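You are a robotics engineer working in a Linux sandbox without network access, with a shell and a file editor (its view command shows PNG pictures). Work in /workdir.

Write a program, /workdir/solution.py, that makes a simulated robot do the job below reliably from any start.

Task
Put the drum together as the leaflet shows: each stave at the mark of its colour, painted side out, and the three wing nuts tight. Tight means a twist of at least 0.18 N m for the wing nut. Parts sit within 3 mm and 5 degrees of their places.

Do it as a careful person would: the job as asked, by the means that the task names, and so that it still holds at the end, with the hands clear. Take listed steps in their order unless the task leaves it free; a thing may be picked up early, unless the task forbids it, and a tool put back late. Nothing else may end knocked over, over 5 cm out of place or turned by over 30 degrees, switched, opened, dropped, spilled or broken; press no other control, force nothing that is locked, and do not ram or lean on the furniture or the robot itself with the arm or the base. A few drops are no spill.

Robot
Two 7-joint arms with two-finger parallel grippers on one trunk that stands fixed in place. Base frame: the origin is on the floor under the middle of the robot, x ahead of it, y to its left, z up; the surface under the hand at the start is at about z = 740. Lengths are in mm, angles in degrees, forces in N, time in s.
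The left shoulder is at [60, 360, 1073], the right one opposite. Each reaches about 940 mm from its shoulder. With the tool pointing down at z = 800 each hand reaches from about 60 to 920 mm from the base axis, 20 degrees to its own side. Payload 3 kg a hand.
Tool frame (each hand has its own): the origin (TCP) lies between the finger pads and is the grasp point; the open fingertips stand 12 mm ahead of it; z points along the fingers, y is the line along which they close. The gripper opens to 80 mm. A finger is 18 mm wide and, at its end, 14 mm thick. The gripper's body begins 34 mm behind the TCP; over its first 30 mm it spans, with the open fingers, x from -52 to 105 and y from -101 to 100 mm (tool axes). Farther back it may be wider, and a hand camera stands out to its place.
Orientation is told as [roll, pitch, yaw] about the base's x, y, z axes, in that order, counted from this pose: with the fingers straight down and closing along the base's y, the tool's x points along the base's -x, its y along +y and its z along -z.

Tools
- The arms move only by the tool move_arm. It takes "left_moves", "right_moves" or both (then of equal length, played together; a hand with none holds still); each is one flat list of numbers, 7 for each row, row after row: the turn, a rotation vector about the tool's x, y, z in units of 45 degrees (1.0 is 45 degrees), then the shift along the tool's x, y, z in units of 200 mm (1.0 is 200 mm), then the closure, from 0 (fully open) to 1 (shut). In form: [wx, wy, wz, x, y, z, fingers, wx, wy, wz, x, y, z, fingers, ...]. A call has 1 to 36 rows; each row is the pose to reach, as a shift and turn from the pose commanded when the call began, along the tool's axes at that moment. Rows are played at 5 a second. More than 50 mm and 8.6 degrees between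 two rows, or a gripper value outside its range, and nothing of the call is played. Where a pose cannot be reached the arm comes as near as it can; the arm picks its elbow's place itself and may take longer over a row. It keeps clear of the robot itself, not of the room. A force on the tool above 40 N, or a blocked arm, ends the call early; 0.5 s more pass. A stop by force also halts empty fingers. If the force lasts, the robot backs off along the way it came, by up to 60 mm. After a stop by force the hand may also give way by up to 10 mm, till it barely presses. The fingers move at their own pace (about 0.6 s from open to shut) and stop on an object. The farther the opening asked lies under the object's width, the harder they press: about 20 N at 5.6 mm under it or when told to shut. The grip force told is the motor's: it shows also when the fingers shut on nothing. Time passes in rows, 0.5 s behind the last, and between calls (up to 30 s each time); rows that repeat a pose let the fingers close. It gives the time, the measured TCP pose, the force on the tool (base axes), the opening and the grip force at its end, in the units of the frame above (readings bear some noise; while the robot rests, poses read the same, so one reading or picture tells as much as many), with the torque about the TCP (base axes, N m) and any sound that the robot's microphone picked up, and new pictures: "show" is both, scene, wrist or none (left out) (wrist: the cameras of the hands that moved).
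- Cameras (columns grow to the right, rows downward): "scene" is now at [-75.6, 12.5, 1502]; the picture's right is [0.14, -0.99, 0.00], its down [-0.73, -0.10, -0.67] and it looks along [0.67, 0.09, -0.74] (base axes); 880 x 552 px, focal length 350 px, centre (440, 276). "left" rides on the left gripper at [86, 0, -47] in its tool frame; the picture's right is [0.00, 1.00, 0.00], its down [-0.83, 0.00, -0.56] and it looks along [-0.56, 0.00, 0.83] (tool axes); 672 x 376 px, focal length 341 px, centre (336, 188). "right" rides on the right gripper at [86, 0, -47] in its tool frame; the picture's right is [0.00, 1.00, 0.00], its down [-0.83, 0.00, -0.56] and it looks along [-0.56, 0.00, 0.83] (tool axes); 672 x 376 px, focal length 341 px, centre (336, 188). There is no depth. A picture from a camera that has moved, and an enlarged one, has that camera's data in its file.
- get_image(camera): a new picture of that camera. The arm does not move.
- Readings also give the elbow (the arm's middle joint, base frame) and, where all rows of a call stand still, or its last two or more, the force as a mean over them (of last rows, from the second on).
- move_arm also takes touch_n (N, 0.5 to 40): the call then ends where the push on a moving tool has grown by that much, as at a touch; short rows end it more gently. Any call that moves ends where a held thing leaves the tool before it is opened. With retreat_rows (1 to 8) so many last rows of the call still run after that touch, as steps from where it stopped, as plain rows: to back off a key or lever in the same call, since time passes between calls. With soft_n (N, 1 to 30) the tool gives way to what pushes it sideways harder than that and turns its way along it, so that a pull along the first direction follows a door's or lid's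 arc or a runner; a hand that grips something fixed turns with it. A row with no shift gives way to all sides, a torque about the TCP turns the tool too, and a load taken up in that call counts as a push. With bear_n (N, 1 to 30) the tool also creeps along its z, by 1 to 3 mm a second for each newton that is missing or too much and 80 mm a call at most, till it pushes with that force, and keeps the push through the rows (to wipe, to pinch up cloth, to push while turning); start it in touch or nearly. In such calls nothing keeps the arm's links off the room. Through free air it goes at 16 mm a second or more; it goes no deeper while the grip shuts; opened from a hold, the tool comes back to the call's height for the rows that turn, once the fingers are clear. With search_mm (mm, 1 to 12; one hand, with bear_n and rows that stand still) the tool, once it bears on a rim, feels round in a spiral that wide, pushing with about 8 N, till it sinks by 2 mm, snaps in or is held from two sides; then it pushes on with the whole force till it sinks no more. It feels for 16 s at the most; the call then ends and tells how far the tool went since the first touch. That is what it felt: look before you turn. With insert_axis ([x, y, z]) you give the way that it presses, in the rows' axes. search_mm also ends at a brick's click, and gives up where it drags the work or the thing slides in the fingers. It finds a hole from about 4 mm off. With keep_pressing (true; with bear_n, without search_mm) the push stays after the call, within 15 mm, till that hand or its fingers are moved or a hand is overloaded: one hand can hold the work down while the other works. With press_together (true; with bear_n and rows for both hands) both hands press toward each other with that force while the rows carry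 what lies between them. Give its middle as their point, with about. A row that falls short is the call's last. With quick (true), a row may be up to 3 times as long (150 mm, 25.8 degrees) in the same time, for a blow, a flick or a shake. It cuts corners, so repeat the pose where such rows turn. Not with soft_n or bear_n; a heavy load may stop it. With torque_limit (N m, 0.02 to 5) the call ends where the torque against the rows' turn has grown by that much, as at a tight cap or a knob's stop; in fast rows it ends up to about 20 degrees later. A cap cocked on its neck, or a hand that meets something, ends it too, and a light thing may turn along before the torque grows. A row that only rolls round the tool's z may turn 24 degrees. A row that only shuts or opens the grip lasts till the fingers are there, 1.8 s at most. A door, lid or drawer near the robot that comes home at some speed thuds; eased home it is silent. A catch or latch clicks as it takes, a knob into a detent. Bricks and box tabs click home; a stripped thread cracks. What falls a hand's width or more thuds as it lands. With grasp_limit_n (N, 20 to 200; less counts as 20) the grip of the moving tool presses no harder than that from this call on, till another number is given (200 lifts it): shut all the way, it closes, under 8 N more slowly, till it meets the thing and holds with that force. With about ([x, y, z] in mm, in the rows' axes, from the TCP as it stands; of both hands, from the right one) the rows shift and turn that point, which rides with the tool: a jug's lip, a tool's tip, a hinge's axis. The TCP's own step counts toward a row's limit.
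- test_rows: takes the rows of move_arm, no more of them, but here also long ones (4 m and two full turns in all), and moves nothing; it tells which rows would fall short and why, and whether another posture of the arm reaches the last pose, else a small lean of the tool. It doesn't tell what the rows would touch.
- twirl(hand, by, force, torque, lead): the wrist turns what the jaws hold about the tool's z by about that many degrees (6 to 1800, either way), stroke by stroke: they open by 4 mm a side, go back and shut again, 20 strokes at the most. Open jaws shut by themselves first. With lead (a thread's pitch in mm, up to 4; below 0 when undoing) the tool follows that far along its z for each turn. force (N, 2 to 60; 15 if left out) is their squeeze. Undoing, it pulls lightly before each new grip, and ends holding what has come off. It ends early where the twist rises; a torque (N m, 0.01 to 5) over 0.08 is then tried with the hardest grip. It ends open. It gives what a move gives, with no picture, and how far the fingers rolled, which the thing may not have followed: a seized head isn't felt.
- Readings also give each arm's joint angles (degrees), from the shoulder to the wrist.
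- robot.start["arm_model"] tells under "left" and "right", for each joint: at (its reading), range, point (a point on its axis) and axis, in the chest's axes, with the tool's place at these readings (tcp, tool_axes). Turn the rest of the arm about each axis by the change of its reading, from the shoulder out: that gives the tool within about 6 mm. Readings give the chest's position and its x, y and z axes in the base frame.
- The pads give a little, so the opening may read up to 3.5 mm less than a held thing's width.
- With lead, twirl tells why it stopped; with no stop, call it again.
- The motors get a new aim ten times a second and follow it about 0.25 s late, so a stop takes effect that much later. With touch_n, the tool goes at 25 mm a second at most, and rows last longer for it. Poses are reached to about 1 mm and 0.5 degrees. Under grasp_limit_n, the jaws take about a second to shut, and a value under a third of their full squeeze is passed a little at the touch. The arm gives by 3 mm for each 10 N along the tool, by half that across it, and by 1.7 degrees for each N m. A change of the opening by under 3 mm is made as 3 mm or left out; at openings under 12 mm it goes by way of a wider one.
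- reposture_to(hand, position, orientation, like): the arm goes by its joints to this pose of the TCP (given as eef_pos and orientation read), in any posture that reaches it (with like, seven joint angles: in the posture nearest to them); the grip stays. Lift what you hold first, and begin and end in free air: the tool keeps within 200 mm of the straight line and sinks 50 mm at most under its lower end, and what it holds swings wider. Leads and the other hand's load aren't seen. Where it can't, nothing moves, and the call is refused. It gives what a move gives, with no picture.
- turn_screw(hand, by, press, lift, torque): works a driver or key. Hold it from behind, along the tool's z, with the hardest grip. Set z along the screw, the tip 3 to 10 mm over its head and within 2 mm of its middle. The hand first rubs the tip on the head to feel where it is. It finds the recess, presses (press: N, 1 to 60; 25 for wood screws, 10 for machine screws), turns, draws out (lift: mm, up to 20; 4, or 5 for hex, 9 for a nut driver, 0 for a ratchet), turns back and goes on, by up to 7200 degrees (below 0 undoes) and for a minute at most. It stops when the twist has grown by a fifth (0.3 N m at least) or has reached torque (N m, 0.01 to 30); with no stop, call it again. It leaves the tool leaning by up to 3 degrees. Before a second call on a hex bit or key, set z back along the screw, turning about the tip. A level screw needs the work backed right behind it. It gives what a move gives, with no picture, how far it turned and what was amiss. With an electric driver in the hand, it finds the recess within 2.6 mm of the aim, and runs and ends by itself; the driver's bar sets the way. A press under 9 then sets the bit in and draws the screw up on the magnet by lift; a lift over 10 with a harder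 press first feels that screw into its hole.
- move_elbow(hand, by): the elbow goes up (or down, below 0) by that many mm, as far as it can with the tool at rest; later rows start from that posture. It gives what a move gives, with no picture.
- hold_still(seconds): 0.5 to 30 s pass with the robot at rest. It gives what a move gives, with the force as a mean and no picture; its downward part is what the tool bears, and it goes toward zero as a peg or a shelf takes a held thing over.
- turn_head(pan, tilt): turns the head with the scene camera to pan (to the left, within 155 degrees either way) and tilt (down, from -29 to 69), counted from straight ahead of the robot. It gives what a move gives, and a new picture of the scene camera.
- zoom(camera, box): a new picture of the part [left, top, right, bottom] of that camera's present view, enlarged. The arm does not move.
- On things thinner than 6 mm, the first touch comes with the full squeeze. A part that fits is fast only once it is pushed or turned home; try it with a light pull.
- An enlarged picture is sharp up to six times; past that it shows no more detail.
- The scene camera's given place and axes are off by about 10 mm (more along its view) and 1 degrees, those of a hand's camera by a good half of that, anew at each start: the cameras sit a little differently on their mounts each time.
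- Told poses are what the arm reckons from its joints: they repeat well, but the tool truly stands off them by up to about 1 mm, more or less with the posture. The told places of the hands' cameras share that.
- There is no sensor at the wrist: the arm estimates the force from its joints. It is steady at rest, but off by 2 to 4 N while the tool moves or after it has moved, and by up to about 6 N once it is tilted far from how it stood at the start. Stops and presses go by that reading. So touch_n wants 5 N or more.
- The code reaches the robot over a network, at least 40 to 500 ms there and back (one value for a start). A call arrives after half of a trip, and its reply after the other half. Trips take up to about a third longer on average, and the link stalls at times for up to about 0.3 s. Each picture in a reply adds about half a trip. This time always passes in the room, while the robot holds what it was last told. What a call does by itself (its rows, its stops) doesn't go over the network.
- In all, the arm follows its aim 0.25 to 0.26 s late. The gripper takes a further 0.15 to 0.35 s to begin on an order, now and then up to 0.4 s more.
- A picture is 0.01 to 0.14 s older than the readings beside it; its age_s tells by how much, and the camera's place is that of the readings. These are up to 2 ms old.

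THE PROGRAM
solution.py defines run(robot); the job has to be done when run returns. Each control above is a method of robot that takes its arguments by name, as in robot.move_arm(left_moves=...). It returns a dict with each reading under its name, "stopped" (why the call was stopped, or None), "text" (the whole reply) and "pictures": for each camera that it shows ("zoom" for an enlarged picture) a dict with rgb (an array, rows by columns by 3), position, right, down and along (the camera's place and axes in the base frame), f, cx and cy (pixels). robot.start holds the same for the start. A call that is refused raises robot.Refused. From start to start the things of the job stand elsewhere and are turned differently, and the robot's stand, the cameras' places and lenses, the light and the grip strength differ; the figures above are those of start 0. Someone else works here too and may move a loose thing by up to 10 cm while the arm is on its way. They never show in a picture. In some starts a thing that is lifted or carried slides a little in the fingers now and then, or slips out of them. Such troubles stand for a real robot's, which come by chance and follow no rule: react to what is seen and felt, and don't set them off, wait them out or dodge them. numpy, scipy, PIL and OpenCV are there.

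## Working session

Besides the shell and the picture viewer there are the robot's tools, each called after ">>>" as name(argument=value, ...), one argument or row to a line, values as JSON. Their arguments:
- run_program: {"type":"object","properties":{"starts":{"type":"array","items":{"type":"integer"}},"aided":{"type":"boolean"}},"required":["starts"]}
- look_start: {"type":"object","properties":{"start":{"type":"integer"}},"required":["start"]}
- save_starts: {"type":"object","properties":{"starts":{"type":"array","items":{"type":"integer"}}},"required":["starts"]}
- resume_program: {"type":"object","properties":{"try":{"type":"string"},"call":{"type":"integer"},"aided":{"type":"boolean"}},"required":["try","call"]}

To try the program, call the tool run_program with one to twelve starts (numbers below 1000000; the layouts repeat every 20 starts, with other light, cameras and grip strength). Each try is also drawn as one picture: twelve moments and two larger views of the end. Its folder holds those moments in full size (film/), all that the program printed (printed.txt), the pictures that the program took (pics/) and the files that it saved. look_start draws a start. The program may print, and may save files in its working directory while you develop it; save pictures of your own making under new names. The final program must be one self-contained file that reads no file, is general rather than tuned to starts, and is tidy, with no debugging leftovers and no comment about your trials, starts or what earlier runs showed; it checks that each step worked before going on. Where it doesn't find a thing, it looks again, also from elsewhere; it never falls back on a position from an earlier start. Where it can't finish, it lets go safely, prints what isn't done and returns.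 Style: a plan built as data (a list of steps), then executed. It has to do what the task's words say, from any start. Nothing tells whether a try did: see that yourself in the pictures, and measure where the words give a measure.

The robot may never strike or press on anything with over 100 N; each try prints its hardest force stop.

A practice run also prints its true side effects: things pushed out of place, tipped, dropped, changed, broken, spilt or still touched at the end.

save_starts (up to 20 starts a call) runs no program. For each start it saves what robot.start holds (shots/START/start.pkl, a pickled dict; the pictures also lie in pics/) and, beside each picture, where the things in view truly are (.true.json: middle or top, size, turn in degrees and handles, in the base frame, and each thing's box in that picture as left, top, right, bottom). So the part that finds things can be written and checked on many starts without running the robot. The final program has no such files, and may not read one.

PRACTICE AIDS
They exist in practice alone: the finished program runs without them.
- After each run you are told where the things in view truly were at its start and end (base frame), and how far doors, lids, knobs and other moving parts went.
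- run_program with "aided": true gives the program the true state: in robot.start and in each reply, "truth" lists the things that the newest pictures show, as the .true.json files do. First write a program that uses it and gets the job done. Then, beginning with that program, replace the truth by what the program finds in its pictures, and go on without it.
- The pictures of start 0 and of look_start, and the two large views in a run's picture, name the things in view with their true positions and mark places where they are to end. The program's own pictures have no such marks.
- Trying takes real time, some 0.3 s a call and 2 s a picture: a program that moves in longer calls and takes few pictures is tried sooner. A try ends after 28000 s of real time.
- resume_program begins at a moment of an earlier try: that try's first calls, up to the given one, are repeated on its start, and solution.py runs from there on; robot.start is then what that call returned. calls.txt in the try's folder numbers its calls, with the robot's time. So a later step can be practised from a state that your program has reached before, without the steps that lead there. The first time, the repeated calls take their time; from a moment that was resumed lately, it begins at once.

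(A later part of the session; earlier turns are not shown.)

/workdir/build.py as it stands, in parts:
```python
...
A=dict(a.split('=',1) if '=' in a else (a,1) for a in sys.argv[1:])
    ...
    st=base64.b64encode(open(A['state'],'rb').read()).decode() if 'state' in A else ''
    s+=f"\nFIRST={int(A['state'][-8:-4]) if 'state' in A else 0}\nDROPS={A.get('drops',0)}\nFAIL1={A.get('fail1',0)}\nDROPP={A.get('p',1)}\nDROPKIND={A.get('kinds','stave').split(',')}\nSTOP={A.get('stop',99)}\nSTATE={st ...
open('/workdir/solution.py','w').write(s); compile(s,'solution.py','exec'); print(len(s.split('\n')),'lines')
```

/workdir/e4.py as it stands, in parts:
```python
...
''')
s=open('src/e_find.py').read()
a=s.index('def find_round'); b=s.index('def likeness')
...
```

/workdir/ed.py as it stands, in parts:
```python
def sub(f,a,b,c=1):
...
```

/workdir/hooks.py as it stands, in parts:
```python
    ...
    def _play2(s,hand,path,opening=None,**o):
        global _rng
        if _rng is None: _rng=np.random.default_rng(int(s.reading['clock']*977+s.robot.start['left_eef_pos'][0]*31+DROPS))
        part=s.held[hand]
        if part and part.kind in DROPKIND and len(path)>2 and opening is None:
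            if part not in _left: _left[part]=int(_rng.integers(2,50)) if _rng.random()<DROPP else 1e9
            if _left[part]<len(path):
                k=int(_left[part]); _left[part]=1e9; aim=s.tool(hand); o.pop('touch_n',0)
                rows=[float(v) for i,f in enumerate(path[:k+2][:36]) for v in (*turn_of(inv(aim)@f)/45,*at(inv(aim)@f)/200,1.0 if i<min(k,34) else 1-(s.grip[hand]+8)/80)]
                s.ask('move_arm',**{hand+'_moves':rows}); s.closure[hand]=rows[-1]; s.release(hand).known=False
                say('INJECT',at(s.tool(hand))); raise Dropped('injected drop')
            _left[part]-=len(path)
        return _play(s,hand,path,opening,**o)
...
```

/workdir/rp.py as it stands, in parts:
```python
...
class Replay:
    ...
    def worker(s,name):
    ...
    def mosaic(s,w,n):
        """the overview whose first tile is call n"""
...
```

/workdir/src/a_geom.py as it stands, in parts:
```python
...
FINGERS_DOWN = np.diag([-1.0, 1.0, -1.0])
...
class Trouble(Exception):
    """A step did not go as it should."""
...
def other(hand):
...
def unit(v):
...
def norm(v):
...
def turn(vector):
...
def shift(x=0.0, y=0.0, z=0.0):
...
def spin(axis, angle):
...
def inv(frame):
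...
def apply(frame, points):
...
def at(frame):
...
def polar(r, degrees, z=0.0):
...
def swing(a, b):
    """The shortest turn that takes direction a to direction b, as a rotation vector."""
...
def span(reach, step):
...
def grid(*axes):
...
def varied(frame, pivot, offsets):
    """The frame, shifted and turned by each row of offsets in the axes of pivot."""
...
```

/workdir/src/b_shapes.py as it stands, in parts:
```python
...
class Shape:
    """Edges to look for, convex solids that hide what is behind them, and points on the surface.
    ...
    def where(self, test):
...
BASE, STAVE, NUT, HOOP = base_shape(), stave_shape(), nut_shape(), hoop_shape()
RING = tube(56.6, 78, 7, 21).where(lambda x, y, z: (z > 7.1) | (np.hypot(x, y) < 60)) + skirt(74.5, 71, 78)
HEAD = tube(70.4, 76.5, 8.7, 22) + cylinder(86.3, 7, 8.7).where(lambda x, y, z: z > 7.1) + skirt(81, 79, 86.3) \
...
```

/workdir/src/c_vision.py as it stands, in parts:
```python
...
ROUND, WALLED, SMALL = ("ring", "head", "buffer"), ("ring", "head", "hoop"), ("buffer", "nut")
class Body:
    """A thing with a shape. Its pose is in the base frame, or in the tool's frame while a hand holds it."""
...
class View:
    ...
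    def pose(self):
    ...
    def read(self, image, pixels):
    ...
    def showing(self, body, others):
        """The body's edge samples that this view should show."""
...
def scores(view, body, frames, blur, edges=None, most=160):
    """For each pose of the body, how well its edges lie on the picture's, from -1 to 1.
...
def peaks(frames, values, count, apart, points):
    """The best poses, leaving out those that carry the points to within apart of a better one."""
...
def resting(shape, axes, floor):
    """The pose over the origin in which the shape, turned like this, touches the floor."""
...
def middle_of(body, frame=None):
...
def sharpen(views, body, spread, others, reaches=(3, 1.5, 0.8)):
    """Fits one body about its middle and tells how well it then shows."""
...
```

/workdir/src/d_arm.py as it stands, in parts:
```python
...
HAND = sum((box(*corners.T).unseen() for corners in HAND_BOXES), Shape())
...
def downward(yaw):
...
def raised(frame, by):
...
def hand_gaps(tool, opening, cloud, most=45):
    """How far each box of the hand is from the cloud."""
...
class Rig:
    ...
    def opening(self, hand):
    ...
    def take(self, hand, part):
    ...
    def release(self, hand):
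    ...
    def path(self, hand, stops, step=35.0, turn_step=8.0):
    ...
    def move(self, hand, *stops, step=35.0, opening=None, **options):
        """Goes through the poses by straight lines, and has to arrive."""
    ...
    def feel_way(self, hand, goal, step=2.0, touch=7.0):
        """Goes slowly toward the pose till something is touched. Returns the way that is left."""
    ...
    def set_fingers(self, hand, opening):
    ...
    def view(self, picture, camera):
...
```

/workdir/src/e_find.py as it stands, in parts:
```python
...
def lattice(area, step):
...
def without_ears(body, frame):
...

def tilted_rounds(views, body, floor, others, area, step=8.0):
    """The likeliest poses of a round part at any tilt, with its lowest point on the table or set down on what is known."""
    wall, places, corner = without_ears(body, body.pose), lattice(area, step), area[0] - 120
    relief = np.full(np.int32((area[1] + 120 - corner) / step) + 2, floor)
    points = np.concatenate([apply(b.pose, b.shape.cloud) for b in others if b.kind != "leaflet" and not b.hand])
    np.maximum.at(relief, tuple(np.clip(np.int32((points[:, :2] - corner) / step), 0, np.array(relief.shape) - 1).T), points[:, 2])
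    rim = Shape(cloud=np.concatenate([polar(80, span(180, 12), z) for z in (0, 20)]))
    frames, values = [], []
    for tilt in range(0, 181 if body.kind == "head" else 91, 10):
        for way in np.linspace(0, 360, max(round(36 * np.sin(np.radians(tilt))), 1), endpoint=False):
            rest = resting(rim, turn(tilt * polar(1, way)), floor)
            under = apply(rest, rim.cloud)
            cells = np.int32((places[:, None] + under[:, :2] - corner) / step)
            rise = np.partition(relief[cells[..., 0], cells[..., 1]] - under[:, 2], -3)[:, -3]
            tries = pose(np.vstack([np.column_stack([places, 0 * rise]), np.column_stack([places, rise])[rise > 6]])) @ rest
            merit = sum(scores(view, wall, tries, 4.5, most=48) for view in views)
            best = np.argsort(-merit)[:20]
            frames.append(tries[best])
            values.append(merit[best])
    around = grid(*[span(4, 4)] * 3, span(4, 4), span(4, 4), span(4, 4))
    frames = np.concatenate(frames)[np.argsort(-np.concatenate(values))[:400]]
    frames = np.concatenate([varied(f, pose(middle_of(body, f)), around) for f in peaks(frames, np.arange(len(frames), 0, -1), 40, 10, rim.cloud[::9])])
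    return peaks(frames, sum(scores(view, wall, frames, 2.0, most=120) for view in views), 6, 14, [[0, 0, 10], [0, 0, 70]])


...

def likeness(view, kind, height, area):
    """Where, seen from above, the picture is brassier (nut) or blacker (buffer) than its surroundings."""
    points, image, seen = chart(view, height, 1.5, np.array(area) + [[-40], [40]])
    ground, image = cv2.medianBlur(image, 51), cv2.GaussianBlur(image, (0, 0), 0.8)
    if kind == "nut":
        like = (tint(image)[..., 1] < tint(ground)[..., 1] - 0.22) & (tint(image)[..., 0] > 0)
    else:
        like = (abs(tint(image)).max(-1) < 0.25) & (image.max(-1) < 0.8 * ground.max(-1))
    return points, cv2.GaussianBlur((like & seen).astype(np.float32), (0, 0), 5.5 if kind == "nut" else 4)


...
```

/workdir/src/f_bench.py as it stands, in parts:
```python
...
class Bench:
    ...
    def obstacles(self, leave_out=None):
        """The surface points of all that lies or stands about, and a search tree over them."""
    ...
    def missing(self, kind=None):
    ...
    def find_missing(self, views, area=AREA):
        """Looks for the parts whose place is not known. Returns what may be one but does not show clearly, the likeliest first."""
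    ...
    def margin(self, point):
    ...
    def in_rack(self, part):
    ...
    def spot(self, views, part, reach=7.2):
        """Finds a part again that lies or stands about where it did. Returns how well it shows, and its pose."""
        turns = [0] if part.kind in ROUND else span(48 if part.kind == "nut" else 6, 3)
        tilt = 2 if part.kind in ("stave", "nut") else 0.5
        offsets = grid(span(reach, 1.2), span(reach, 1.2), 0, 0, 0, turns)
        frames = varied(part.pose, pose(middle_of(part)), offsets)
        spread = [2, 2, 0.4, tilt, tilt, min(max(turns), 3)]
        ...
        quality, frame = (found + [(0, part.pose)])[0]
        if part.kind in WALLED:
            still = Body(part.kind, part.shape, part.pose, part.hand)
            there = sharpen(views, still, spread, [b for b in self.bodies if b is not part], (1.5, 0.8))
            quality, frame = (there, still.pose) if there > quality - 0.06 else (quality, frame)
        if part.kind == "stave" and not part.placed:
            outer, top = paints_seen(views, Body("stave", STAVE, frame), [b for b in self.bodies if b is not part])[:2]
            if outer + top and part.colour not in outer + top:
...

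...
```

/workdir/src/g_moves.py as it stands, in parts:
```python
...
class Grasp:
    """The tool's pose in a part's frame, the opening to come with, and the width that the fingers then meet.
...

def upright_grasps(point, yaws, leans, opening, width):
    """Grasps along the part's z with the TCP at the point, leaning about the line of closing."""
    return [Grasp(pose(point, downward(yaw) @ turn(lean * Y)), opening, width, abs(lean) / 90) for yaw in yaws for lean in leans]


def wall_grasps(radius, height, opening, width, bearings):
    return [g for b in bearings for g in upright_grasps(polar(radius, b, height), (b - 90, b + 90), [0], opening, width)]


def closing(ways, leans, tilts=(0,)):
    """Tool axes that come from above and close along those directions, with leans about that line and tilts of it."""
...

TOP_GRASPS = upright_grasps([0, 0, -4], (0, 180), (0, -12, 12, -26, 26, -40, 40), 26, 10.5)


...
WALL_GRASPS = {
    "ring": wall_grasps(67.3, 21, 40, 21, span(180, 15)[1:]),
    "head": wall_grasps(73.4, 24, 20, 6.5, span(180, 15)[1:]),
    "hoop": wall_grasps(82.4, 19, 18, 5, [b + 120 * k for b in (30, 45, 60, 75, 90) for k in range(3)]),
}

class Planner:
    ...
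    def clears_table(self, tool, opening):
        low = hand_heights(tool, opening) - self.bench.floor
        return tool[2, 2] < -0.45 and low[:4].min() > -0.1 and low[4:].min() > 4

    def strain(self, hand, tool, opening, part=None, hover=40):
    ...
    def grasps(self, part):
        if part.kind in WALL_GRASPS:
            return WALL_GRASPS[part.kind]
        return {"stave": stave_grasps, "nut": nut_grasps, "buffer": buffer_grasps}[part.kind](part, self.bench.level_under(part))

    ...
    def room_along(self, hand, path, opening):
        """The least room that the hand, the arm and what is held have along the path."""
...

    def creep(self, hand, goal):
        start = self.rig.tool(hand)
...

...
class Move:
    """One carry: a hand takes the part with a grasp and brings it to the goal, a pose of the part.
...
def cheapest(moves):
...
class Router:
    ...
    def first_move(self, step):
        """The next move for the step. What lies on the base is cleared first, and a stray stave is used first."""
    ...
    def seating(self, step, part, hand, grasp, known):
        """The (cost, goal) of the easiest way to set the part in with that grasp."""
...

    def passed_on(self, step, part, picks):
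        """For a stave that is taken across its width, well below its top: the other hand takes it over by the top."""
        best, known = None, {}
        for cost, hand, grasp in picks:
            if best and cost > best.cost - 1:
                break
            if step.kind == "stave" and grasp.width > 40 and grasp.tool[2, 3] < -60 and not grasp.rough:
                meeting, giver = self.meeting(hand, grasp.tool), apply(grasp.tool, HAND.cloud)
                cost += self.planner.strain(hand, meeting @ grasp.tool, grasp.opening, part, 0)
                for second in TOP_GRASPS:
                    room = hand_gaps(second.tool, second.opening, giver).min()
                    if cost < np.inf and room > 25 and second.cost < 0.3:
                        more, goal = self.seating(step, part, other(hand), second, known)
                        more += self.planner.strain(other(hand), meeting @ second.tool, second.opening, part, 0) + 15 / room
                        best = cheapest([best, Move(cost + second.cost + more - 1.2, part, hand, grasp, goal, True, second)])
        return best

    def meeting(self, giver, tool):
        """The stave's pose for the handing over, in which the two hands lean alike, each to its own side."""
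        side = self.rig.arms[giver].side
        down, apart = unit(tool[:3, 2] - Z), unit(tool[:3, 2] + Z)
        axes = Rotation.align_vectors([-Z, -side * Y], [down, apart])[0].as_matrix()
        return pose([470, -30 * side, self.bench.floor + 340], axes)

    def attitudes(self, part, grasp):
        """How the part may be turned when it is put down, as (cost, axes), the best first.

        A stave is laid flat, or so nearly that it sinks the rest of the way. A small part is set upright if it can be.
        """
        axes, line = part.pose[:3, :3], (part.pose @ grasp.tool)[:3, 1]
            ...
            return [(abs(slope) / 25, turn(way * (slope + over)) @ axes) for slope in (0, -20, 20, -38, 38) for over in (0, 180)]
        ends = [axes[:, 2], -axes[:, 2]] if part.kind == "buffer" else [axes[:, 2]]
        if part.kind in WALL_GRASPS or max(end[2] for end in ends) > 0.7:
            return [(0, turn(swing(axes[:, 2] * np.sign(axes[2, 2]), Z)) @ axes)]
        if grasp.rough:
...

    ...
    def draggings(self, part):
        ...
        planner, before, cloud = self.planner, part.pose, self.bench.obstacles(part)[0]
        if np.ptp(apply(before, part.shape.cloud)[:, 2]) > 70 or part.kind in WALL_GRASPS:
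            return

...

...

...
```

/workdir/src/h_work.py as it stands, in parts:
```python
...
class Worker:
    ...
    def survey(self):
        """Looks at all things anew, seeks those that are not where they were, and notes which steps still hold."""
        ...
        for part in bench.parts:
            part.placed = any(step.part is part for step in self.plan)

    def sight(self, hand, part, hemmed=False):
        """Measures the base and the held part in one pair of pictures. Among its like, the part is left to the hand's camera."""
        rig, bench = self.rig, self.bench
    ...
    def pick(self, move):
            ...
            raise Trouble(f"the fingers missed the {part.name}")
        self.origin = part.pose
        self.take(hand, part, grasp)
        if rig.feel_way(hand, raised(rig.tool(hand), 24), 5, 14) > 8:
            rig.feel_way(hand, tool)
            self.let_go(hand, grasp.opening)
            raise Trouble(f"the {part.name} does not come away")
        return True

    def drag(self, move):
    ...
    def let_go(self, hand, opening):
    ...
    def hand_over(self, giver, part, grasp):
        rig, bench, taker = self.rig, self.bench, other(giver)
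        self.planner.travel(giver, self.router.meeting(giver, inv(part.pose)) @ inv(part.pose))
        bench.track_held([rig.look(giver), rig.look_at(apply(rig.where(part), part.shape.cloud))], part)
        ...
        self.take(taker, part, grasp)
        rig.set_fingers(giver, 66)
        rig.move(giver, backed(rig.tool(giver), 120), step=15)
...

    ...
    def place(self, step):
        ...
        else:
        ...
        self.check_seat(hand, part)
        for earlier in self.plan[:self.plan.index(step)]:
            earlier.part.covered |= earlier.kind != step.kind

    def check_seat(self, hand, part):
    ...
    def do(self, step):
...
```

View /workdir/v/a.png

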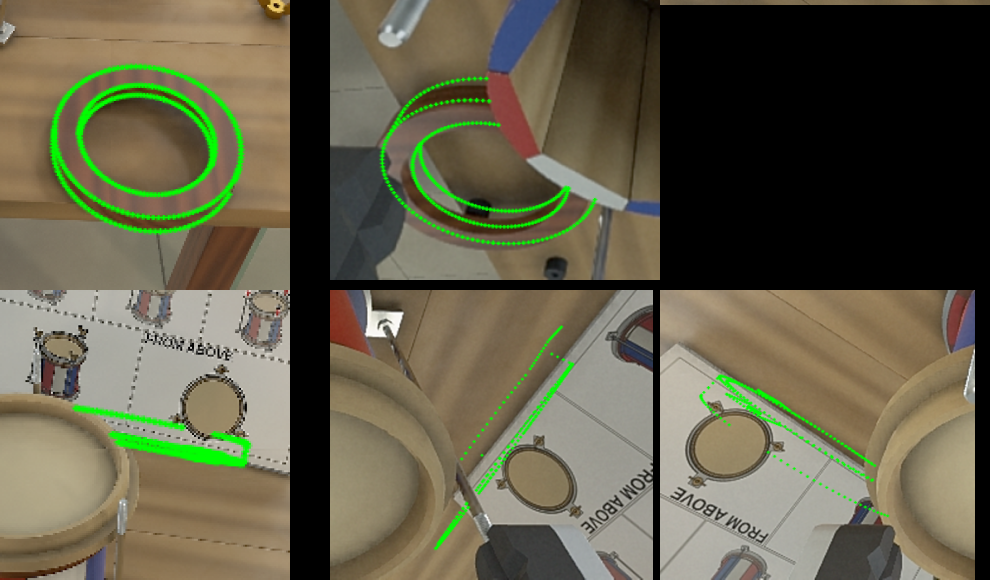

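```bash
cd /workdir && cat > e5.py <<'EOF'
s=open('src/e_find.py').read()
a=s.index('def tilted_rounds'); b=s.index('def likeness')
s=s[:a]+'''def relief_of(bodies, floor, area, step):
    """The height of the known things over each cell of the area. Nothing can lie on a leaflet."""
    relief = np.full(np.int32((area[1] - area[0]) / step) + 2, floor)
    for body in (b for b in bodies if not b.hand):
        points = apply(body.pose, body.shape.cloud)
        cells = tuple(np.clip(np.int32((points[:, :2] - area[0]) / step), 0, np.array(relief.shape) - 1).T)
        np.maximum.at(relief, cells, 5000 if body.kind == "leaflet" else points[:, 2])
    return np.maximum(relief, ndimage.maximum_filter(relief * (relief == 5000), 3))


def round_scores(views, wall, frames, blur, most):
    """The views' scores together. One that sees the part edge on counts for little, as any straight edge would do."""
    faces = [abs((unit(at(frames) - at(view.pose)) * frames[:, :3, 2]).sum(1)) for view in views]
    return sum(scores(view, wall, frames, blur, most=most) * np.minimum(face / 0.35, 1) for view, face in zip(views, faces))


def tilted_rounds(views, body, floor, others, area, step=8.0):
    """The likeliest poses of a round part at any tilt, with its lowest point on the table or set down on what is known."""
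    wall, places, wide = without_ears(body, body.pose), lattice(area, step), area + [[-120], [120]]
    relief, rim = relief_of(others, floor, wide, step), Shape(cloud=np.concatenate([polar(80, span(180, 12), z) for z in (0, 20)]))
    frames, values = [], []
    for tilt in range(0, 181 if body.kind == "head" else 91, 10):
        for way in np.linspace(0, 360, max(round(36 * np.sin(np.radians(tilt))), 1), endpoint=False):
            rest = resting(rim, turn(tilt * polar(1, way)), floor)
            under = apply(rest, rim.cloud)
            cells = np.int32((places[:, None] + under[:, :2] - wide[0]) / step)
            sunk = np.sort(relief[cells[..., 0], cells[..., 1]] - under[:, 2])
            on_table = np.column_stack([places, np.zeros(len(places))])[sunk[:, -14] < 15]
            on_things = np.column_stack([places, sunk[:, -3]])[(sunk[:, -3] > 6) & (sunk[:, -3] < 210) & (tilt % 130 <= 50)]
            tries = pose(np.vstack([on_table, on_things])) @ rest
            merit = round_scores(views, wall, tries, 4.5, 40)
            best = np.argsort(-merit)[:20]
            frames.append(tries[best])
            values.append(merit[best])
    around = grid(*[span(4, 4)] * 6)
    starts = peaks(np.concatenate(frames), np.concatenate(values), 40, 10, rim.cloud[::9])
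    frames = np.reshape([varied(frame, pose(middle_of(body, frame)), around) for frame in starts], (-1, 4, 4))
    return peaks(frames, round_scores(views, wall, frames, 2, 100), 5, 14, [[0, 0, 10], [0, 0, 70]])


def either_way_up(views, body, frame, others):
    """Fits a round part that is about in that pose, or upside down in it. Returns the best (support, pose)."""
    found, middle = [], shift(z=body.shape.cloud.mean(0)[2])
    sights = [pose(at(frame @ middle), turn(swing(Z, at(frame @ middle) - at(view.pose)))) for view in views]
    for over in 0, 180:
        wall = without_ears(body, frame @ middle @ spin(X, over) @ inv(middle))
        frames = np.concatenate([varied(wall.pose, sight, grid(0, 0, span(27, 3), span(6, 3), span(6, 3), 0)) for sight in sights])
        wall.pose = frames[round_scores(views, wall, frames, 1.8, 120).argmax()]
        sharpen(views, wall, [4, 4, 4, 5, 5, 5], others, (5, 2.5, 1.5))
        turned = wall.pose @ spin(Z, span(60, 1.5) if body.kind == "hoop" else [0])
        whole = Body(body.kind, body.shape, turned[sum(scores(view, body, turned, 1.5, most=500) for view in views).argmax()])
        quality = sharpen(views, whole, [2, 2, 2, 2, 2, 2], others, (2, 1, 0.8))
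        facing_most = max(abs(sight[:3, 2] @ whole.pose[:3, 2]) for sight in sights)
        found.append((quality * min(sum(len(view.showing(whole, others)) for view in views) / 300, facing_most / 0.35, 1), whole.pose))
    return max(found, key=lambda f: f[0])


'''+s[b:]
open('src/e_find.py','w').write(s)
EOF
python e5.py && python build.py && python t58.py 052_start143:99_0374 052_start146:99_0347 | cut -c1-220
```

```text
2662 lines
  sightings ring 3 area [630.   5.] [(0.67, [449.0, -199.0, 756.0]), (0.67, [449.0, -199.0, 756.0]), (0.21, [725.0, -197.0, 741.0]), (0.17, [715.0, -195.0, 748.0])] (18.6s)
[(0.67, 4), (0.67, 4), (0.21, 4), (0.17, 180), (0.15, 12), (0.14, 13)]
  sightings hoop 3 area [580. 155.] [(0.61, [548.0, 285.0, 818.0]), (0.19, [813.0, 15.0, 808.0]), (0.18, [783.0, 85.0, 827.0]), (0.18, [784.0, 82.0, 827.0])] (17.0s)
[(0.61, 58), (0.19, 75), (0.18, 114), (0.18, 66), (0.18, 93), (0.08, 174)]
```

View /workdir/v/a.png

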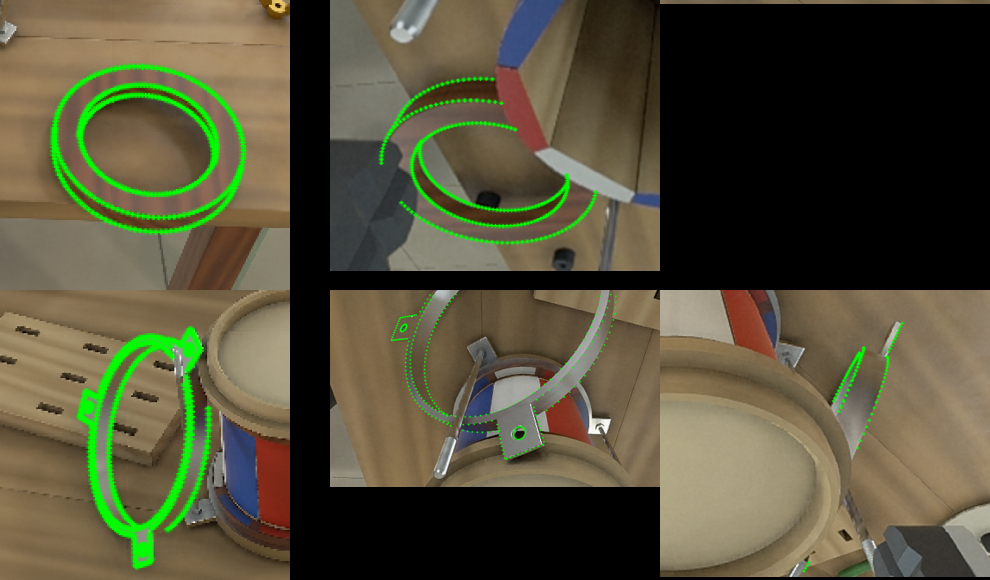

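```bash
cd /workdir && cat > e6.py <<'EOF'
from ed import sub
sub('e_','(tilt % 130 <= 50)','(abs(tilt - 90) > 35)')
sub('g_','''def wall_grasps(radius, height, opening, width, bearings):
    return [g for b in bearings for g in upright_grasps(polar(radius, b, height), (b - 90, b + 90), [0], opening, width)]
''','''def wall_grasps(shape, bearings, opening, upper, lower):
    """Grasps of a round part's wall from either face: square ones, and rough ones that lean along the wall.

    For each face are given the wall's radius and width, and the height that the fingertips reach in the two cases.
    """
    out = []
    for face, (radius, width, *tips) in (np.eye(4), upper), (spin(X, 180), lower):
        for bearing, side, lean in grid(bearings, [-90, 90], span(38, 19)):
            axes = downward(bearing + side) @ turn(lean * Y)
            height = face[2, 2] * tips[int(lean != 0)] - 12 * axes[2, 2] + 9 * abs(axes[2, 0])
            out.append(Grasp(face @ pose(polar(radius, bearing, height), axes), opening, width, abs(lean) / 90, rough=lean != 0))
    return [g for g in out if hand_gaps(g.tool, g.opening, shape.cloud)[4:].min() > 4]
''')
sub('g_','''    "ring": wall_grasps(67.3, 21, 40, 21, span(180, 15)[1:]),
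    "head": wall_grasps(73.4, 24, 20, 6.5, span(180, 15)[1:]),
    "hoop": wall_grasps(82.4, 19, 18, 5, [b + 120 * k for b in (30, 45, 60, 75, 90) for k in range(3)]),
''','''    "ring": wall_grasps(RING, span(180, 15)[1:], 40, (67.3, 21, 9, 5), (67.3, 21, 18, 18)),
    "head": wall_grasps(HEAD, span(180, 15)[1:], 20, (73.4, 6.5, 12, 10), (83, 6, 6.6, 6.6)),
    "hoop": wall_grasps(HOOP, grid(span(30, 15), [60, 180, 300]).sum(1), 18, (82.4, 5, 7, 3), (82.4, 5, 10, 13)),
''')
sub('g_','''def upright_grasps(point, yaws, leans, opening, width):
    """Grasps along the part's z with the TCP at the point, leaning about the line of closing."""
    return [Grasp(pose(point, downward(yaw) @ turn(lean * Y)), opening, width, abs(lean) / 90) for yaw in yaws for lean in leans]


''','')
sub('g_','''TOP_GRASPS = upright_grasps([0, 0, -4], (0, 180), (0, -12, 12, -26, 26, -40, 40), 26, 10.5)
''','''TOP_GRASPS = [Grasp(pose(-4 * Z, downward(yaw) @ turn(lean * Y)), 26, 10.5, abs(lean) / 90)
              for yaw in (0, 180) for lean in (0, -12, 12, -26, 26, -40, 40)]
''')
sub('g_','''        return tool[2, 2] < -0.45 and low[:4].min() > -0.1 and low[4:].min() > 4
''','''        return tool[2, 2] < (0.1 if low.min() > 200 else -0.45) and low[:4].min() > -0.1 and low[4:].min() > 4
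''')
sub('g_','''        if part.kind in WALL_GRASPS:
            return WALL_GRASPS''','''        if part.kind in WALLED:
            return WALL_GRASPS''')
sub('g_','or part.kind in WALL_GRASPS:','or part.kind in WALLED:')
sub('g_','''        ends = [axes[:, 2], -axes[:, 2]] if part.kind == "buffer" else [axes[:, 2]]
        if part.kind in WALL_GRASPS or max(end[2] for end in ends) > 0.7:
''','''        if part.kind in WALLED:
            return [(0, turn(swing(axes[:, 2] * -grasp.tool[2, 2], Z)) @ axes)]
        ends = [axes[:, 2], -axes[:, 2]] if part.kind == "buffer" else [axes[:, 2]]
        if max(end[2] for end in ends) > 0.7:
''')
s=open('src/g_moves.py').read()
a=s.index('    def passed_on'); b=s.index('    def attitudes')
s=s[:a]+'''    def passed_on(self, step, part, picks):
        """For a stave that is taken well below its top, or a round part that lies upside down: the other hand takes it over."""
        if part.kind == "stave":
            firsts, seconds = [p for p in picks if p[2].width > 40 and p[2].tool[2, 3] < -60], TOP_GRASPS
        else:
            firsts, seconds = [p for p in picks if p[2].tool[2, 2] > 0], WALL_GRASPS.get(part.kind, [])
        best, known, strain = None, {}, self.planner.strain
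        for cost, hand, grasp in [p for p in firsts if seconds and not p[2].rough][:24]:
            if best and cost > best.cost - 1:
                break
            meeting, giver = self.meeting(hand, part, grasp.tool), apply(grasp.tool, HAND.cloud)
            fingers = apply(grasp.tool, grid(0, span(20, 20), span(10, 10)))
            cost += strain(hand, meeting @ grasp.tool, grasp.opening, part, 0)
            for second in (g for g in seconds if cost < np.inf and g.cost < 0.3 and g.tool[2, 2] < 0):
                room = hand_gaps(second.tool, second.opening, np.vstack([giver, fingers])).min()
                if room > 25:
                    more, goal = self.seating(step, part, other(hand), second, known)
                    more += strain(other(hand), meeting @ second.tool, second.opening, part, 0) + 15 / room
                    best = cheapest([best, Move(cost + second.cost + more - 1.2, part, hand, grasp, goal, True, second)])
        return best

    def meeting(self, giver, part, tool):
        """The part's pose for the handing over, in which the two hands lean alike, each to its own side."""
        side = self.rig.arms[giver].side
        down, apart = -at(tool) * [1, 1, 0] if part.kind in WALLED else tool[:3, 2] - Z, tool[:3, 2] + Z
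        axes = Rotation.align_vectors([-Z, -side * Y], unit([down, apart]))[0].as_matrix()
        return pose([540, 0, self.bench.floor + 380] if part.kind in WALLED else [470, -30 * side, self.bench.floor + 340], axes)

'''+s[b:]
open('src/g_moves.py','w').write(s)
sub('g_','''    def creep(self, hand, goal):''','''    def way_out(self, part):
        """The shifts that free a part that has been taken: up, and for a round one away from what it leans on and up past that."""
        if part.kind not in WALLED:
            return [24 * Z]
        points, tree, ways = apply(self.rig.where(part), part.shape.cloud), self.bench.obstacles()[1], []
        shares, heights = np.linspace(0.25, 1, 4)[:, None], np.arange(8, 220, 8)[:, None] * Z
        for first in 24 * Z + np.vstack([0 * Z, polar(14, span(180, 45)[1:]), polar(30, span(180, 30)[1:])]):
            aside, up = (np.minimum(tree.query(points + leg[:, None], distance_upper_bound=10)[0].min(1), 10)
                         for leg in (shares * first, first + heights))
            ways.append((aside.mean() + up.mean() - 0.01 * norm(first), [first, *(first + heights[up < 10][-1:] + 10 * Z)]))
        return max(ways, key=lambda w: w[0])[1]

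    def leave_edge(self, hand):
        """Carries the held part away from the table's edge before it goes up high."""
        rig, part = self.rig, self.rig.held[hand]
        start, middle = raised(rig.tool(hand), 20), middle_of(part, rig.where(part))

        def safety(way):
            return min(self.bench.margin(middle + way), 200) - 0.3 * norm(way)

        ways = [way for far in (70, 120, 170) for way in polar(far, span(180, 30)[1:]) if safety(way) > safety(0 * Z) + 25]
        for way in sorted(ways, key=safety, reverse=True):
            goal, width = pose(way) @ start, rig.opening(hand)
            if self.strain(hand, goal, width) < np.inf and self.room_along(hand, rig.path(hand, [start, goal], 20), width) > 12:
                rig.move(hand, start, goal, step=30)
                return

    def creep(self, hand, goal):''')
sub('h_','''        if rig.feel_way(hand, raised(rig.tool(hand), 24), 5, 14) > 8:
            rig.feel_way(hand, tool)
            self.let_go(hand, grasp.opening)
            raise Trouble(f"the {part.name} does not come away")
        return True
''','''        for goal in pose(planner.way_out(part)) @ rig.tool(hand):
            if rig.feel_way(hand, goal, 5, 14) > 8:
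                rig.feel_way(hand, tool)
                self.let_go(hand, grasp.opening)
                raise Trouble(f"the {part.name} does not come away")
        if not racked:
            planner.leave_edge(hand)
        return True
''')
sub('h_','''        self.origin = part.pose
''','''        self.origin, racked = part.pose, bench.in_rack(part)
''')
sub('h_','self.router.meeting(giver, inv(part.pose))','self.router.meeting(giver, part, inv(part.pose))')
sub('h_','rig.set_fingers(giver, 66)','rig.set_fingers(giver, rig.opening(giver) + 20)')
sub('h_','''        for earlier in self.plan[:self.plan.index(step)]:
            earlier.part.covered |= earlier.kind != step.kind
''','''        self.note_covered()

    def note_covered(self):
        """A part is out of sight once one of another kind lies on it. Tells whether one has come to light again."""
        before = sum(part.covered for part in self.bench.parts)
        for k, step in enumerate(self.plan):
            if step.part:
                step.part.covered = any(later.part and later.kind != step.kind for later in self.plan[k:])
        return sum(part.covered for part in self.bench.parts) < before
''')
sub('h_','''            part.placed = any(step.part is part for step in self.plan)
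''','''            part.placed = any(step.part is part for step in self.plan)
        if self.note_covered():
            self.survey()
''')
EOF
python e6.py && python build.py && cat > t59.py <<'EOF'
from rp import *
import time
from t58 import case
print({k:len(v) for k,v in WALL_GRASPS.items()})
for run,st,fr in ('052_start146','99_0347',None),('052_start143','99_0374',None):
    R=Replay(run); w=R.worker(st); b=w.bench; n=R.n
    z0=[i+1 for i,x in enumerate(R.calls) if x[0]=='zoom' and i+1>n][0]; zs=[i+1 for i,x in enumerate(R.calls) if x[0] in('get_image',) and i+1>z0][:2]
    vs=[R.mosaic(w,z0)]+[R.view(w,z) for z in zs]; part=b.missing()[0]; b.find_missing(vs,at(b.base.pose)[:2]+[[-240],[240]])
    step=[s for s in w.plan if not s.done][0]; p0=part.pose
    for over in 0,180:
        part.pose=p0@shift(z=9)@spin(X,over)@shift(z=-9); t=time.time(); m=w.router.first_move(step)
        tool=part.pose@m.grasp.tool; keep=part.pose; rd=dict(w.rig.reading); w.rig.reading=rd; rd[m.hand+'_eef_pos']=at(tool); rd[m.hand+'_orientation']=Rotation.from_matrix(tool[:3,:3]@FINGERS_DOWN).as_euler('xyz',degrees=True)
        w.rig.take(m.hand,part); t=time.time(); print(np.round(w.planner.way_out(part)).tolist(),round(time.time()-t,1)); w.rig.release(m.hand)
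EOF
python t59.py | grep -v "sightings\|find_missing" | cut -c1-200 | sed 's/  */ /g'
```

```text
2713 lines
{'ring': 480, 'head': 480, 'hoop': 288}
 identify hoop [551.86 279.01 813.4 -60.92 -5.38 55.67] z [-0.5 0.69 0.52] y [-0.63 0.13 -0.77] (0.0s)
 first_move hoop [552. 279. 813. -61. -5. 56.] 2.14 left grasp [ 41. -71. 19. -0. -0. -150.] seat (0.2s)
[[-15.0, 26.0, 24.0], [-15.0, 26.0, 74.0]] 0.2
 first_move hoop [543. 291. 823. 105. 62. 6.] 4.54 left grasp [-80. -21. -2. 110. 143. -0.] seat PASS (1.0s)
[[-15.0, 26.0, 24.0], [-15.0, 26.0, 74.0]] 0.2
 identify ring [ 449.23 -200.22 745.73 -4.2 1.52 3.15] z [0.02 0.07 1. ] y [-0.06 1. -0.07] (0.0s)
 first_move ring [ 449. -200. 746. -4. 2. 3.] 0.63 left grasp [ -65. 17. 21. -0. -0. -105.] seat (0.9s)
[[-15.0, -26.0, 24.0]] 0.1
 first_move ring [ 450. -199. 764. 176. 5. -2.] 3.0 right grasp [ -65. -17. 6. 143. -110. -0.] seat PASS (3.8s)
[[0.0, 14.0, 24.0]] 0.1
```

```bash
cd /workdir && python - <<'EOF'
s=open('hooks.py').read()
s=s.replace("k=int(_left[part]); _left[part]=1e9;","k=int(_left[part]); _count.append(part); _left[part]=int(_rng.integers(8,DROPMAX)) if _count.count(part)<TIMES else 1e9;")
s=s.replace("int(_rng.integers(2,50))","int(_rng.integers(8,DROPMAX))")
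open('hooks.py','w').write(s)
s=open('build.py').read()
s=s.replace("\\nDROPP=","\\nTIMES={A.get('times',1)}\\nDROPMAX={A.get('rows',30)}\\nDROPP=")
open('build.py','w').write(s)
EOF
python build.py drops=1 kinds=ring,head,hoop times=2 stop=12 fail1=1 rows=28
```

```text
2715 lines
```

>>> run_program(
  starts=[141,137,138,144],
)

```text
start 141: the program ran to its end; ended at 2769 s after 893 calls; force stops 0; side effects: none; picture: runs/054_start141/film.png
truly, at the start (base frame, mm): drum base middle [598.0, 55.0, 840.0], turned -90.0 degrees; red stave middle [635.0, 384.0, 814.0], turned -92.0 degrees; white stave middle [678.0, 305.0, 814.0], turned -92.0 degrees; blue stave middle [721.0, 225.0, 814.0], turned -92.0 degrees; red stave middle [675.0, 227.0, 814.0], turned -92.0 degrees; white stave middle [727.0, 381.0, 814.0], turned -92.0 degrees; blue stave middle [632.0, 306.0, 814.0], turned -92.0 degrees; red stave middle [724.0, 303.0, 814.0], turned -92.0 degrees; white stave middle [629.0, 228.0, 814.0], turned -92.0 degrees; blue stave middle [681.0, 383.0, 814.0], turned -92.0 degrees; bearing ring middle [477.0, -169.0, 750.0], turned 93.0 degrees; drum head middle [675.0, -150.0, 751.0], turned -90.0 degrees; tension hoop middle [483.0, 324.0, 748.0], turned -90.0 degrees; buffer middle [482.0, -291.0, 746.0], turned -161.0 degrees; buffer middle [401.0, -306.0, 746.0], turned -173.0 degrees; buffer middle [523.0, -333.0, 746.0], turned 19.0 degrees
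truly, at the end (base frame, mm): drum base middle [598.0, 55.0, 840.0], turned -90.0 degrees; red stave middle [616.0, 111.0, 820.0], turned 150.0 degrees; white stave middle [535.0, 14.0, 820.0], turned -50.0 degrees; blue stave middle [535.0, 97.0, 820.0], turned -130.0 degrees; red stave middle [616.0, -1.0, 820.0], turned 30.0 degrees; white stave middle [645.0, 33.0, 820.0], turned 70.0 degrees; blue stave middle [446.0, 155.0, 745.0], turned 76.0 degrees; red stave middle [519.0, 55.0, 820.0], turned -90.0 degrees; white stave middle [573.0, 119.0, 820.0], turned -170.0 degrees; blue stave middle [645.0, 77.0, 820.0], turned 110.0 degrees; bearing ring middle [460.0, -150.0, 750.0], turned 49.0 degrees; drum head middle [675.0, -150.0, 751.0], turned -90.0 degrees; tension hoop middle [483.0, 324.0, 748.0], turned -90.0 degrees; buffer middle [482.0, -291.0, 746.0], turned -161.0 degrees; buffer middle [401.0, -306.0, 746.0], turned -173.0 degrees; buffer middle [523.0, -333.0, 746.0], turned 19.0 degrees
forced second look
injected drop
injected drop
the red stave is not to be found
the red stave is not to be found
the red stave is not to be found
the red stave is not to be found
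Not done: red stave, white stave, blue stave, ring, head, hoop, buffer, buffer, buffer, nut, nut, nut, running down of the nuts, tightening of the nuts

start 137: the program ran to its end; ended at 2454 s after 802 calls; force stops 0; side effects: none; picture: runs/054_start137/film.png
truly, at the start (base frame, mm): drum base middle [594.0, 55.0, 840.0], turned -90.0 degrees; red stave middle [647.0, 384.0, 814.0], turned -76.0 degrees; white stave middle [711.0, 320.0, 814.0], turned -76.0 degrees; blue stave middle [775.0, 256.0, 814.0], turned -76.0 degrees; red stave middle [731.0, 244.0, 814.0], turned -76.0 degrees; white stave middle [737.0, 407.0, 814.0], turned -76.0 degrees; blue stave middle [667.0, 308.0, 814.0], turned -76.0 degrees; red stave middle [756.0, 331.0, 814.0], turned -76.0 degrees; white stave middle [686.0, 233.0, 814.0], turned -76.0 degrees; blue stave middle [692.0, 395.0, 814.0], turned -76.0 degrees; bearing ring middle [458.0, -157.0, 750.0], turned -80.0 degrees; drum head middle [672.0, -160.0, 751.0], turned -87.0 degrees; tension hoop middle [494.0, 316.0, 748.0], turned -60.0 degrees; buffer middle [391.0, 5.0, 746.0], turned -178.0 degrees; buffer middle [394.0, 46.0, 746.0], turned 121.0 degrees; buffer middle [396.0, -312.0, 746.0], turned -49.0 degrees
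truly, at the end (base frame, mm): drum base middle [594.0, 55.0, 840.0], turned -90.0 degrees; red stave middle [612.0, 111.0, 820.0], turned 150.0 degrees; white stave middle [531.0, 14.0, 820.0], turned -50.0 degrees; blue stave middle [569.0, -8.0, 820.0], turned -9.0 degrees; red stave middle [515.0, 55.0, 820.0], turned -90.0 degrees; white stave middle [641.0, 33.0, 820.0], turned 70.0 degrees; blue stave middle [531.0, 96.0, 820.0], turned -130.0 degrees; red stave middle [612.0, -1.0, 820.0], turned 30.0 degrees; white stave middle [569.0, 118.0, 820.0], turned -170.0 degrees; blue stave middle [640.0, 77.0, 820.0], turned 110.0 degrees; bearing ring middle [580.0, 55.0, 890.0], turned -5.0 degrees; drum head middle [672.0, -160.0, 751.0], turned -87.0 degrees; tension hoop middle [494.0, 316.0, 748.0], turned -60.0 degrees; buffer middle [391.0, 5.0, 746.0], turned -178.0 degrees; buffer middle [394.0, 46.0, 746.0], turned 121.0 degrees; buffer middle [396.0, -312.0, 746.0], turned -49.0 degrees
the left camera does not see the base
forced second look
the left camera does not see the base
injected drop
the red stave is not where it was
the white stave is not where it was
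the red stave is not to be found
the red stave is not to be found
the red stave is not to be found
Not done: red stave, red stave, red stave, white stave, blue stave, ring, head, hoop, buffer, buffer, buffer, nut, nut, nut, running down of the nuts, tightening of the nuts

start 138: the program ran to its end; ended at 2484 s after 911 calls; force stops 0; side effects: none; picture: runs/054_start138/film.png
truly, at the start (base frame, mm): drum base middle [644.0, 105.0, 840.0], turned -90.0 degrees; red stave middle [657.0, 427.0, 814.0], turned -92.0 degrees; white stave middle [700.0, 347.0, 814.0], turned -92.0 degrees; blue stave middle [742.0, 267.0, 814.0], turned -92.0 degrees; red stave middle [696.0, 269.0, 814.0], turned -92.0 degrees; white stave middle [749.0, 423.0, 814.0], turned -92.0 degrees; blue stave middle [654.0, 349.0, 814.0], turned -92.0 degrees; red stave middle [746.0, 345.0, 814.0], turned -92.0 degrees; white stave middle [650.0, 271.0, 814.0], turned -92.0 degrees; blue stave middle [703.0, 425.0, 814.0], turned -92.0 degrees; bearing ring middle [534.0, -101.0, 750.0], turned -87.0 degrees; drum head middle [725.0, -100.0, 751.0], turned -90.0 degrees; tension hoop middle [544.0, 367.0, 748.0], turned -60.0 degrees; buffer middle [535.0, -237.0, 746.0], turned -145.0 degrees; buffer middle [437.0, -247.0, 746.0], turned -148.0 degrees; buffer middle [486.0, -223.0, 746.0], turned 33.0 degrees
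truly, at the end (base frame, mm): drum base middle [644.0, 105.0, 840.0], turned -90.0 degrees; red stave middle [662.0, 162.0, 820.0], turned 150.0 degrees; white stave middle [580.0, 64.0, 820.0], turned -50.0 degrees; blue stave middle [618.0, 42.0, 820.0], turned -10.0 degrees; red stave middle [662.0, 49.0, 820.0], turned 30.0 degrees; white stave middle [690.0, 83.0, 820.0], turned 70.0 degrees; blue stave middle [581.0, 147.0, 820.0], turned -130.0 degrees; red stave middle [565.0, 106.0, 820.0], turned -91.0 degrees; white stave middle [619.0, 169.0, 820.0], turned -170.0 degrees; blue stave middle [691.0, 128.0, 820.0], turned 109.0 degrees; bearing ring middle [630.0, 105.0, 890.0], turned -55.0 degrees; drum head middle [725.0, -100.0, 751.0], turned -90.0 degrees; tension hoop middle [544.0, 367.0, 748.0], turned -60.0 degrees; buffer middle [535.0, -237.0, 746.0], turned -145.0 degrees; buffer middle [437.0, -247.0, 746.0], turned -148.0 degrees; buffer middle [486.0, -223.0, 746.0], turned 33.0 degrees
forced second look
injected drop
the red stave cannot be taken where it is
the red stave cannot be taken where it is
the red stave cannot be taken where it is
the red stave cannot be taken where it is
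the red stave cannot be taken where it is
Not done: red stave, red stave, red stave, white stave, blue stave, head, hoop, buffer, buffer, buffer, nut, nut, nut, running down of the nuts, tightening of the nuts

start 144: the program ran to its end; ended at 2728 s after 919 calls; force stops 0; side effects: none; picture: runs/054_start144/film.png
truly, at the start (base frame, mm): drum base middle [576.0, 108.0, 840.0], turned 4.0 degrees; red stave middle [658.0, 425.0, 814.0], turned -86.0 degrees; white stave middle [709.0, 350.0, 814.0], turned -86.0 degrees; blue stave middle [761.0, 276.0, 814.0], turned -86.0 degrees; red stave middle [715.0, 272.0, 814.0], turned -86.0 degrees; white stave middle [750.0, 431.0, 814.0], turned -86.0 degrees; blue stave middle [664.0, 347.0, 814.0], turned -86.0 degrees; red stave middle [755.0, 353.0, 814.0], turned -86.0 degrees; white stave middle [669.0, 269.0, 814.0], turned -86.0 degrees; blue stave middle [704.0, 428.0, 814.0], turned -86.0 degrees; bearing ring middle [513.0, -131.0, 750.0], turned -82.0 degrees; drum head middle [709.0, -111.0, 751.0], turned -93.0 degrees; tension hoop middle [508.0, 364.0, 748.0], turned 5.0 degrees; buffer middle [483.0, -259.0, 746.0], turned -51.0 degrees; buffer middle [527.0, -274.0, 746.0], turned -11.0 degrees; buffer middle [597.0, -264.0, 746.0], turned 176.0 degrees
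truly, at the end (base frame, mm): drum base middle [576.0, 108.0, 840.0], turned 4.0 degrees; red stave middle [519.0, 123.0, 820.0], turned -115.0 degrees; white stave middle [622.0, 49.0, 820.0], turned 45.0 degrees; blue stave middle [550.0, 153.0, 820.0], turned -156.0 degrees; red stave middle [630.0, 132.0, 820.0], turned 125.0 degrees; white stave middle [595.0, 157.0, 820.0], turned 164.0 degrees; blue stave middle [540.0, 43.0, 820.0], turned -36.0 degrees; red stave middle [582.0, 30.0, 820.0], turned 4.0 degrees; white stave middle [515.0, 79.0, 820.0], turned -76.0 degrees; blue stave middle [641.0, 89.0, 820.0], turned 84.0 degrees; bearing ring middle [503.0, -96.0, 750.0], turned -30.0 degrees; drum head middle [709.0, -111.0, 751.0], turned -93.0 degrees; tension hoop middle [508.0, 364.0, 748.0], turned 5.0 degrees; buffer middle [483.0, -259.0, 746.0], turned -51.0 degrees; buffer middle [527.0, -274.0, 746.0], turned -11.0 degrees; buffer middle [597.0, -264.0, 746.0], turned 176.0 degrees
forced second look
injected drop
injected drop
the red stave is not to be found
the red stave is not to be found
the red stave is not to be found
the red stave is not to be found
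Not done: red stave, blue stave, ring, head, hoop, buffer, buffer, buffer, nut, nut, nut, running down of the nuts, tightening of the nuts
```

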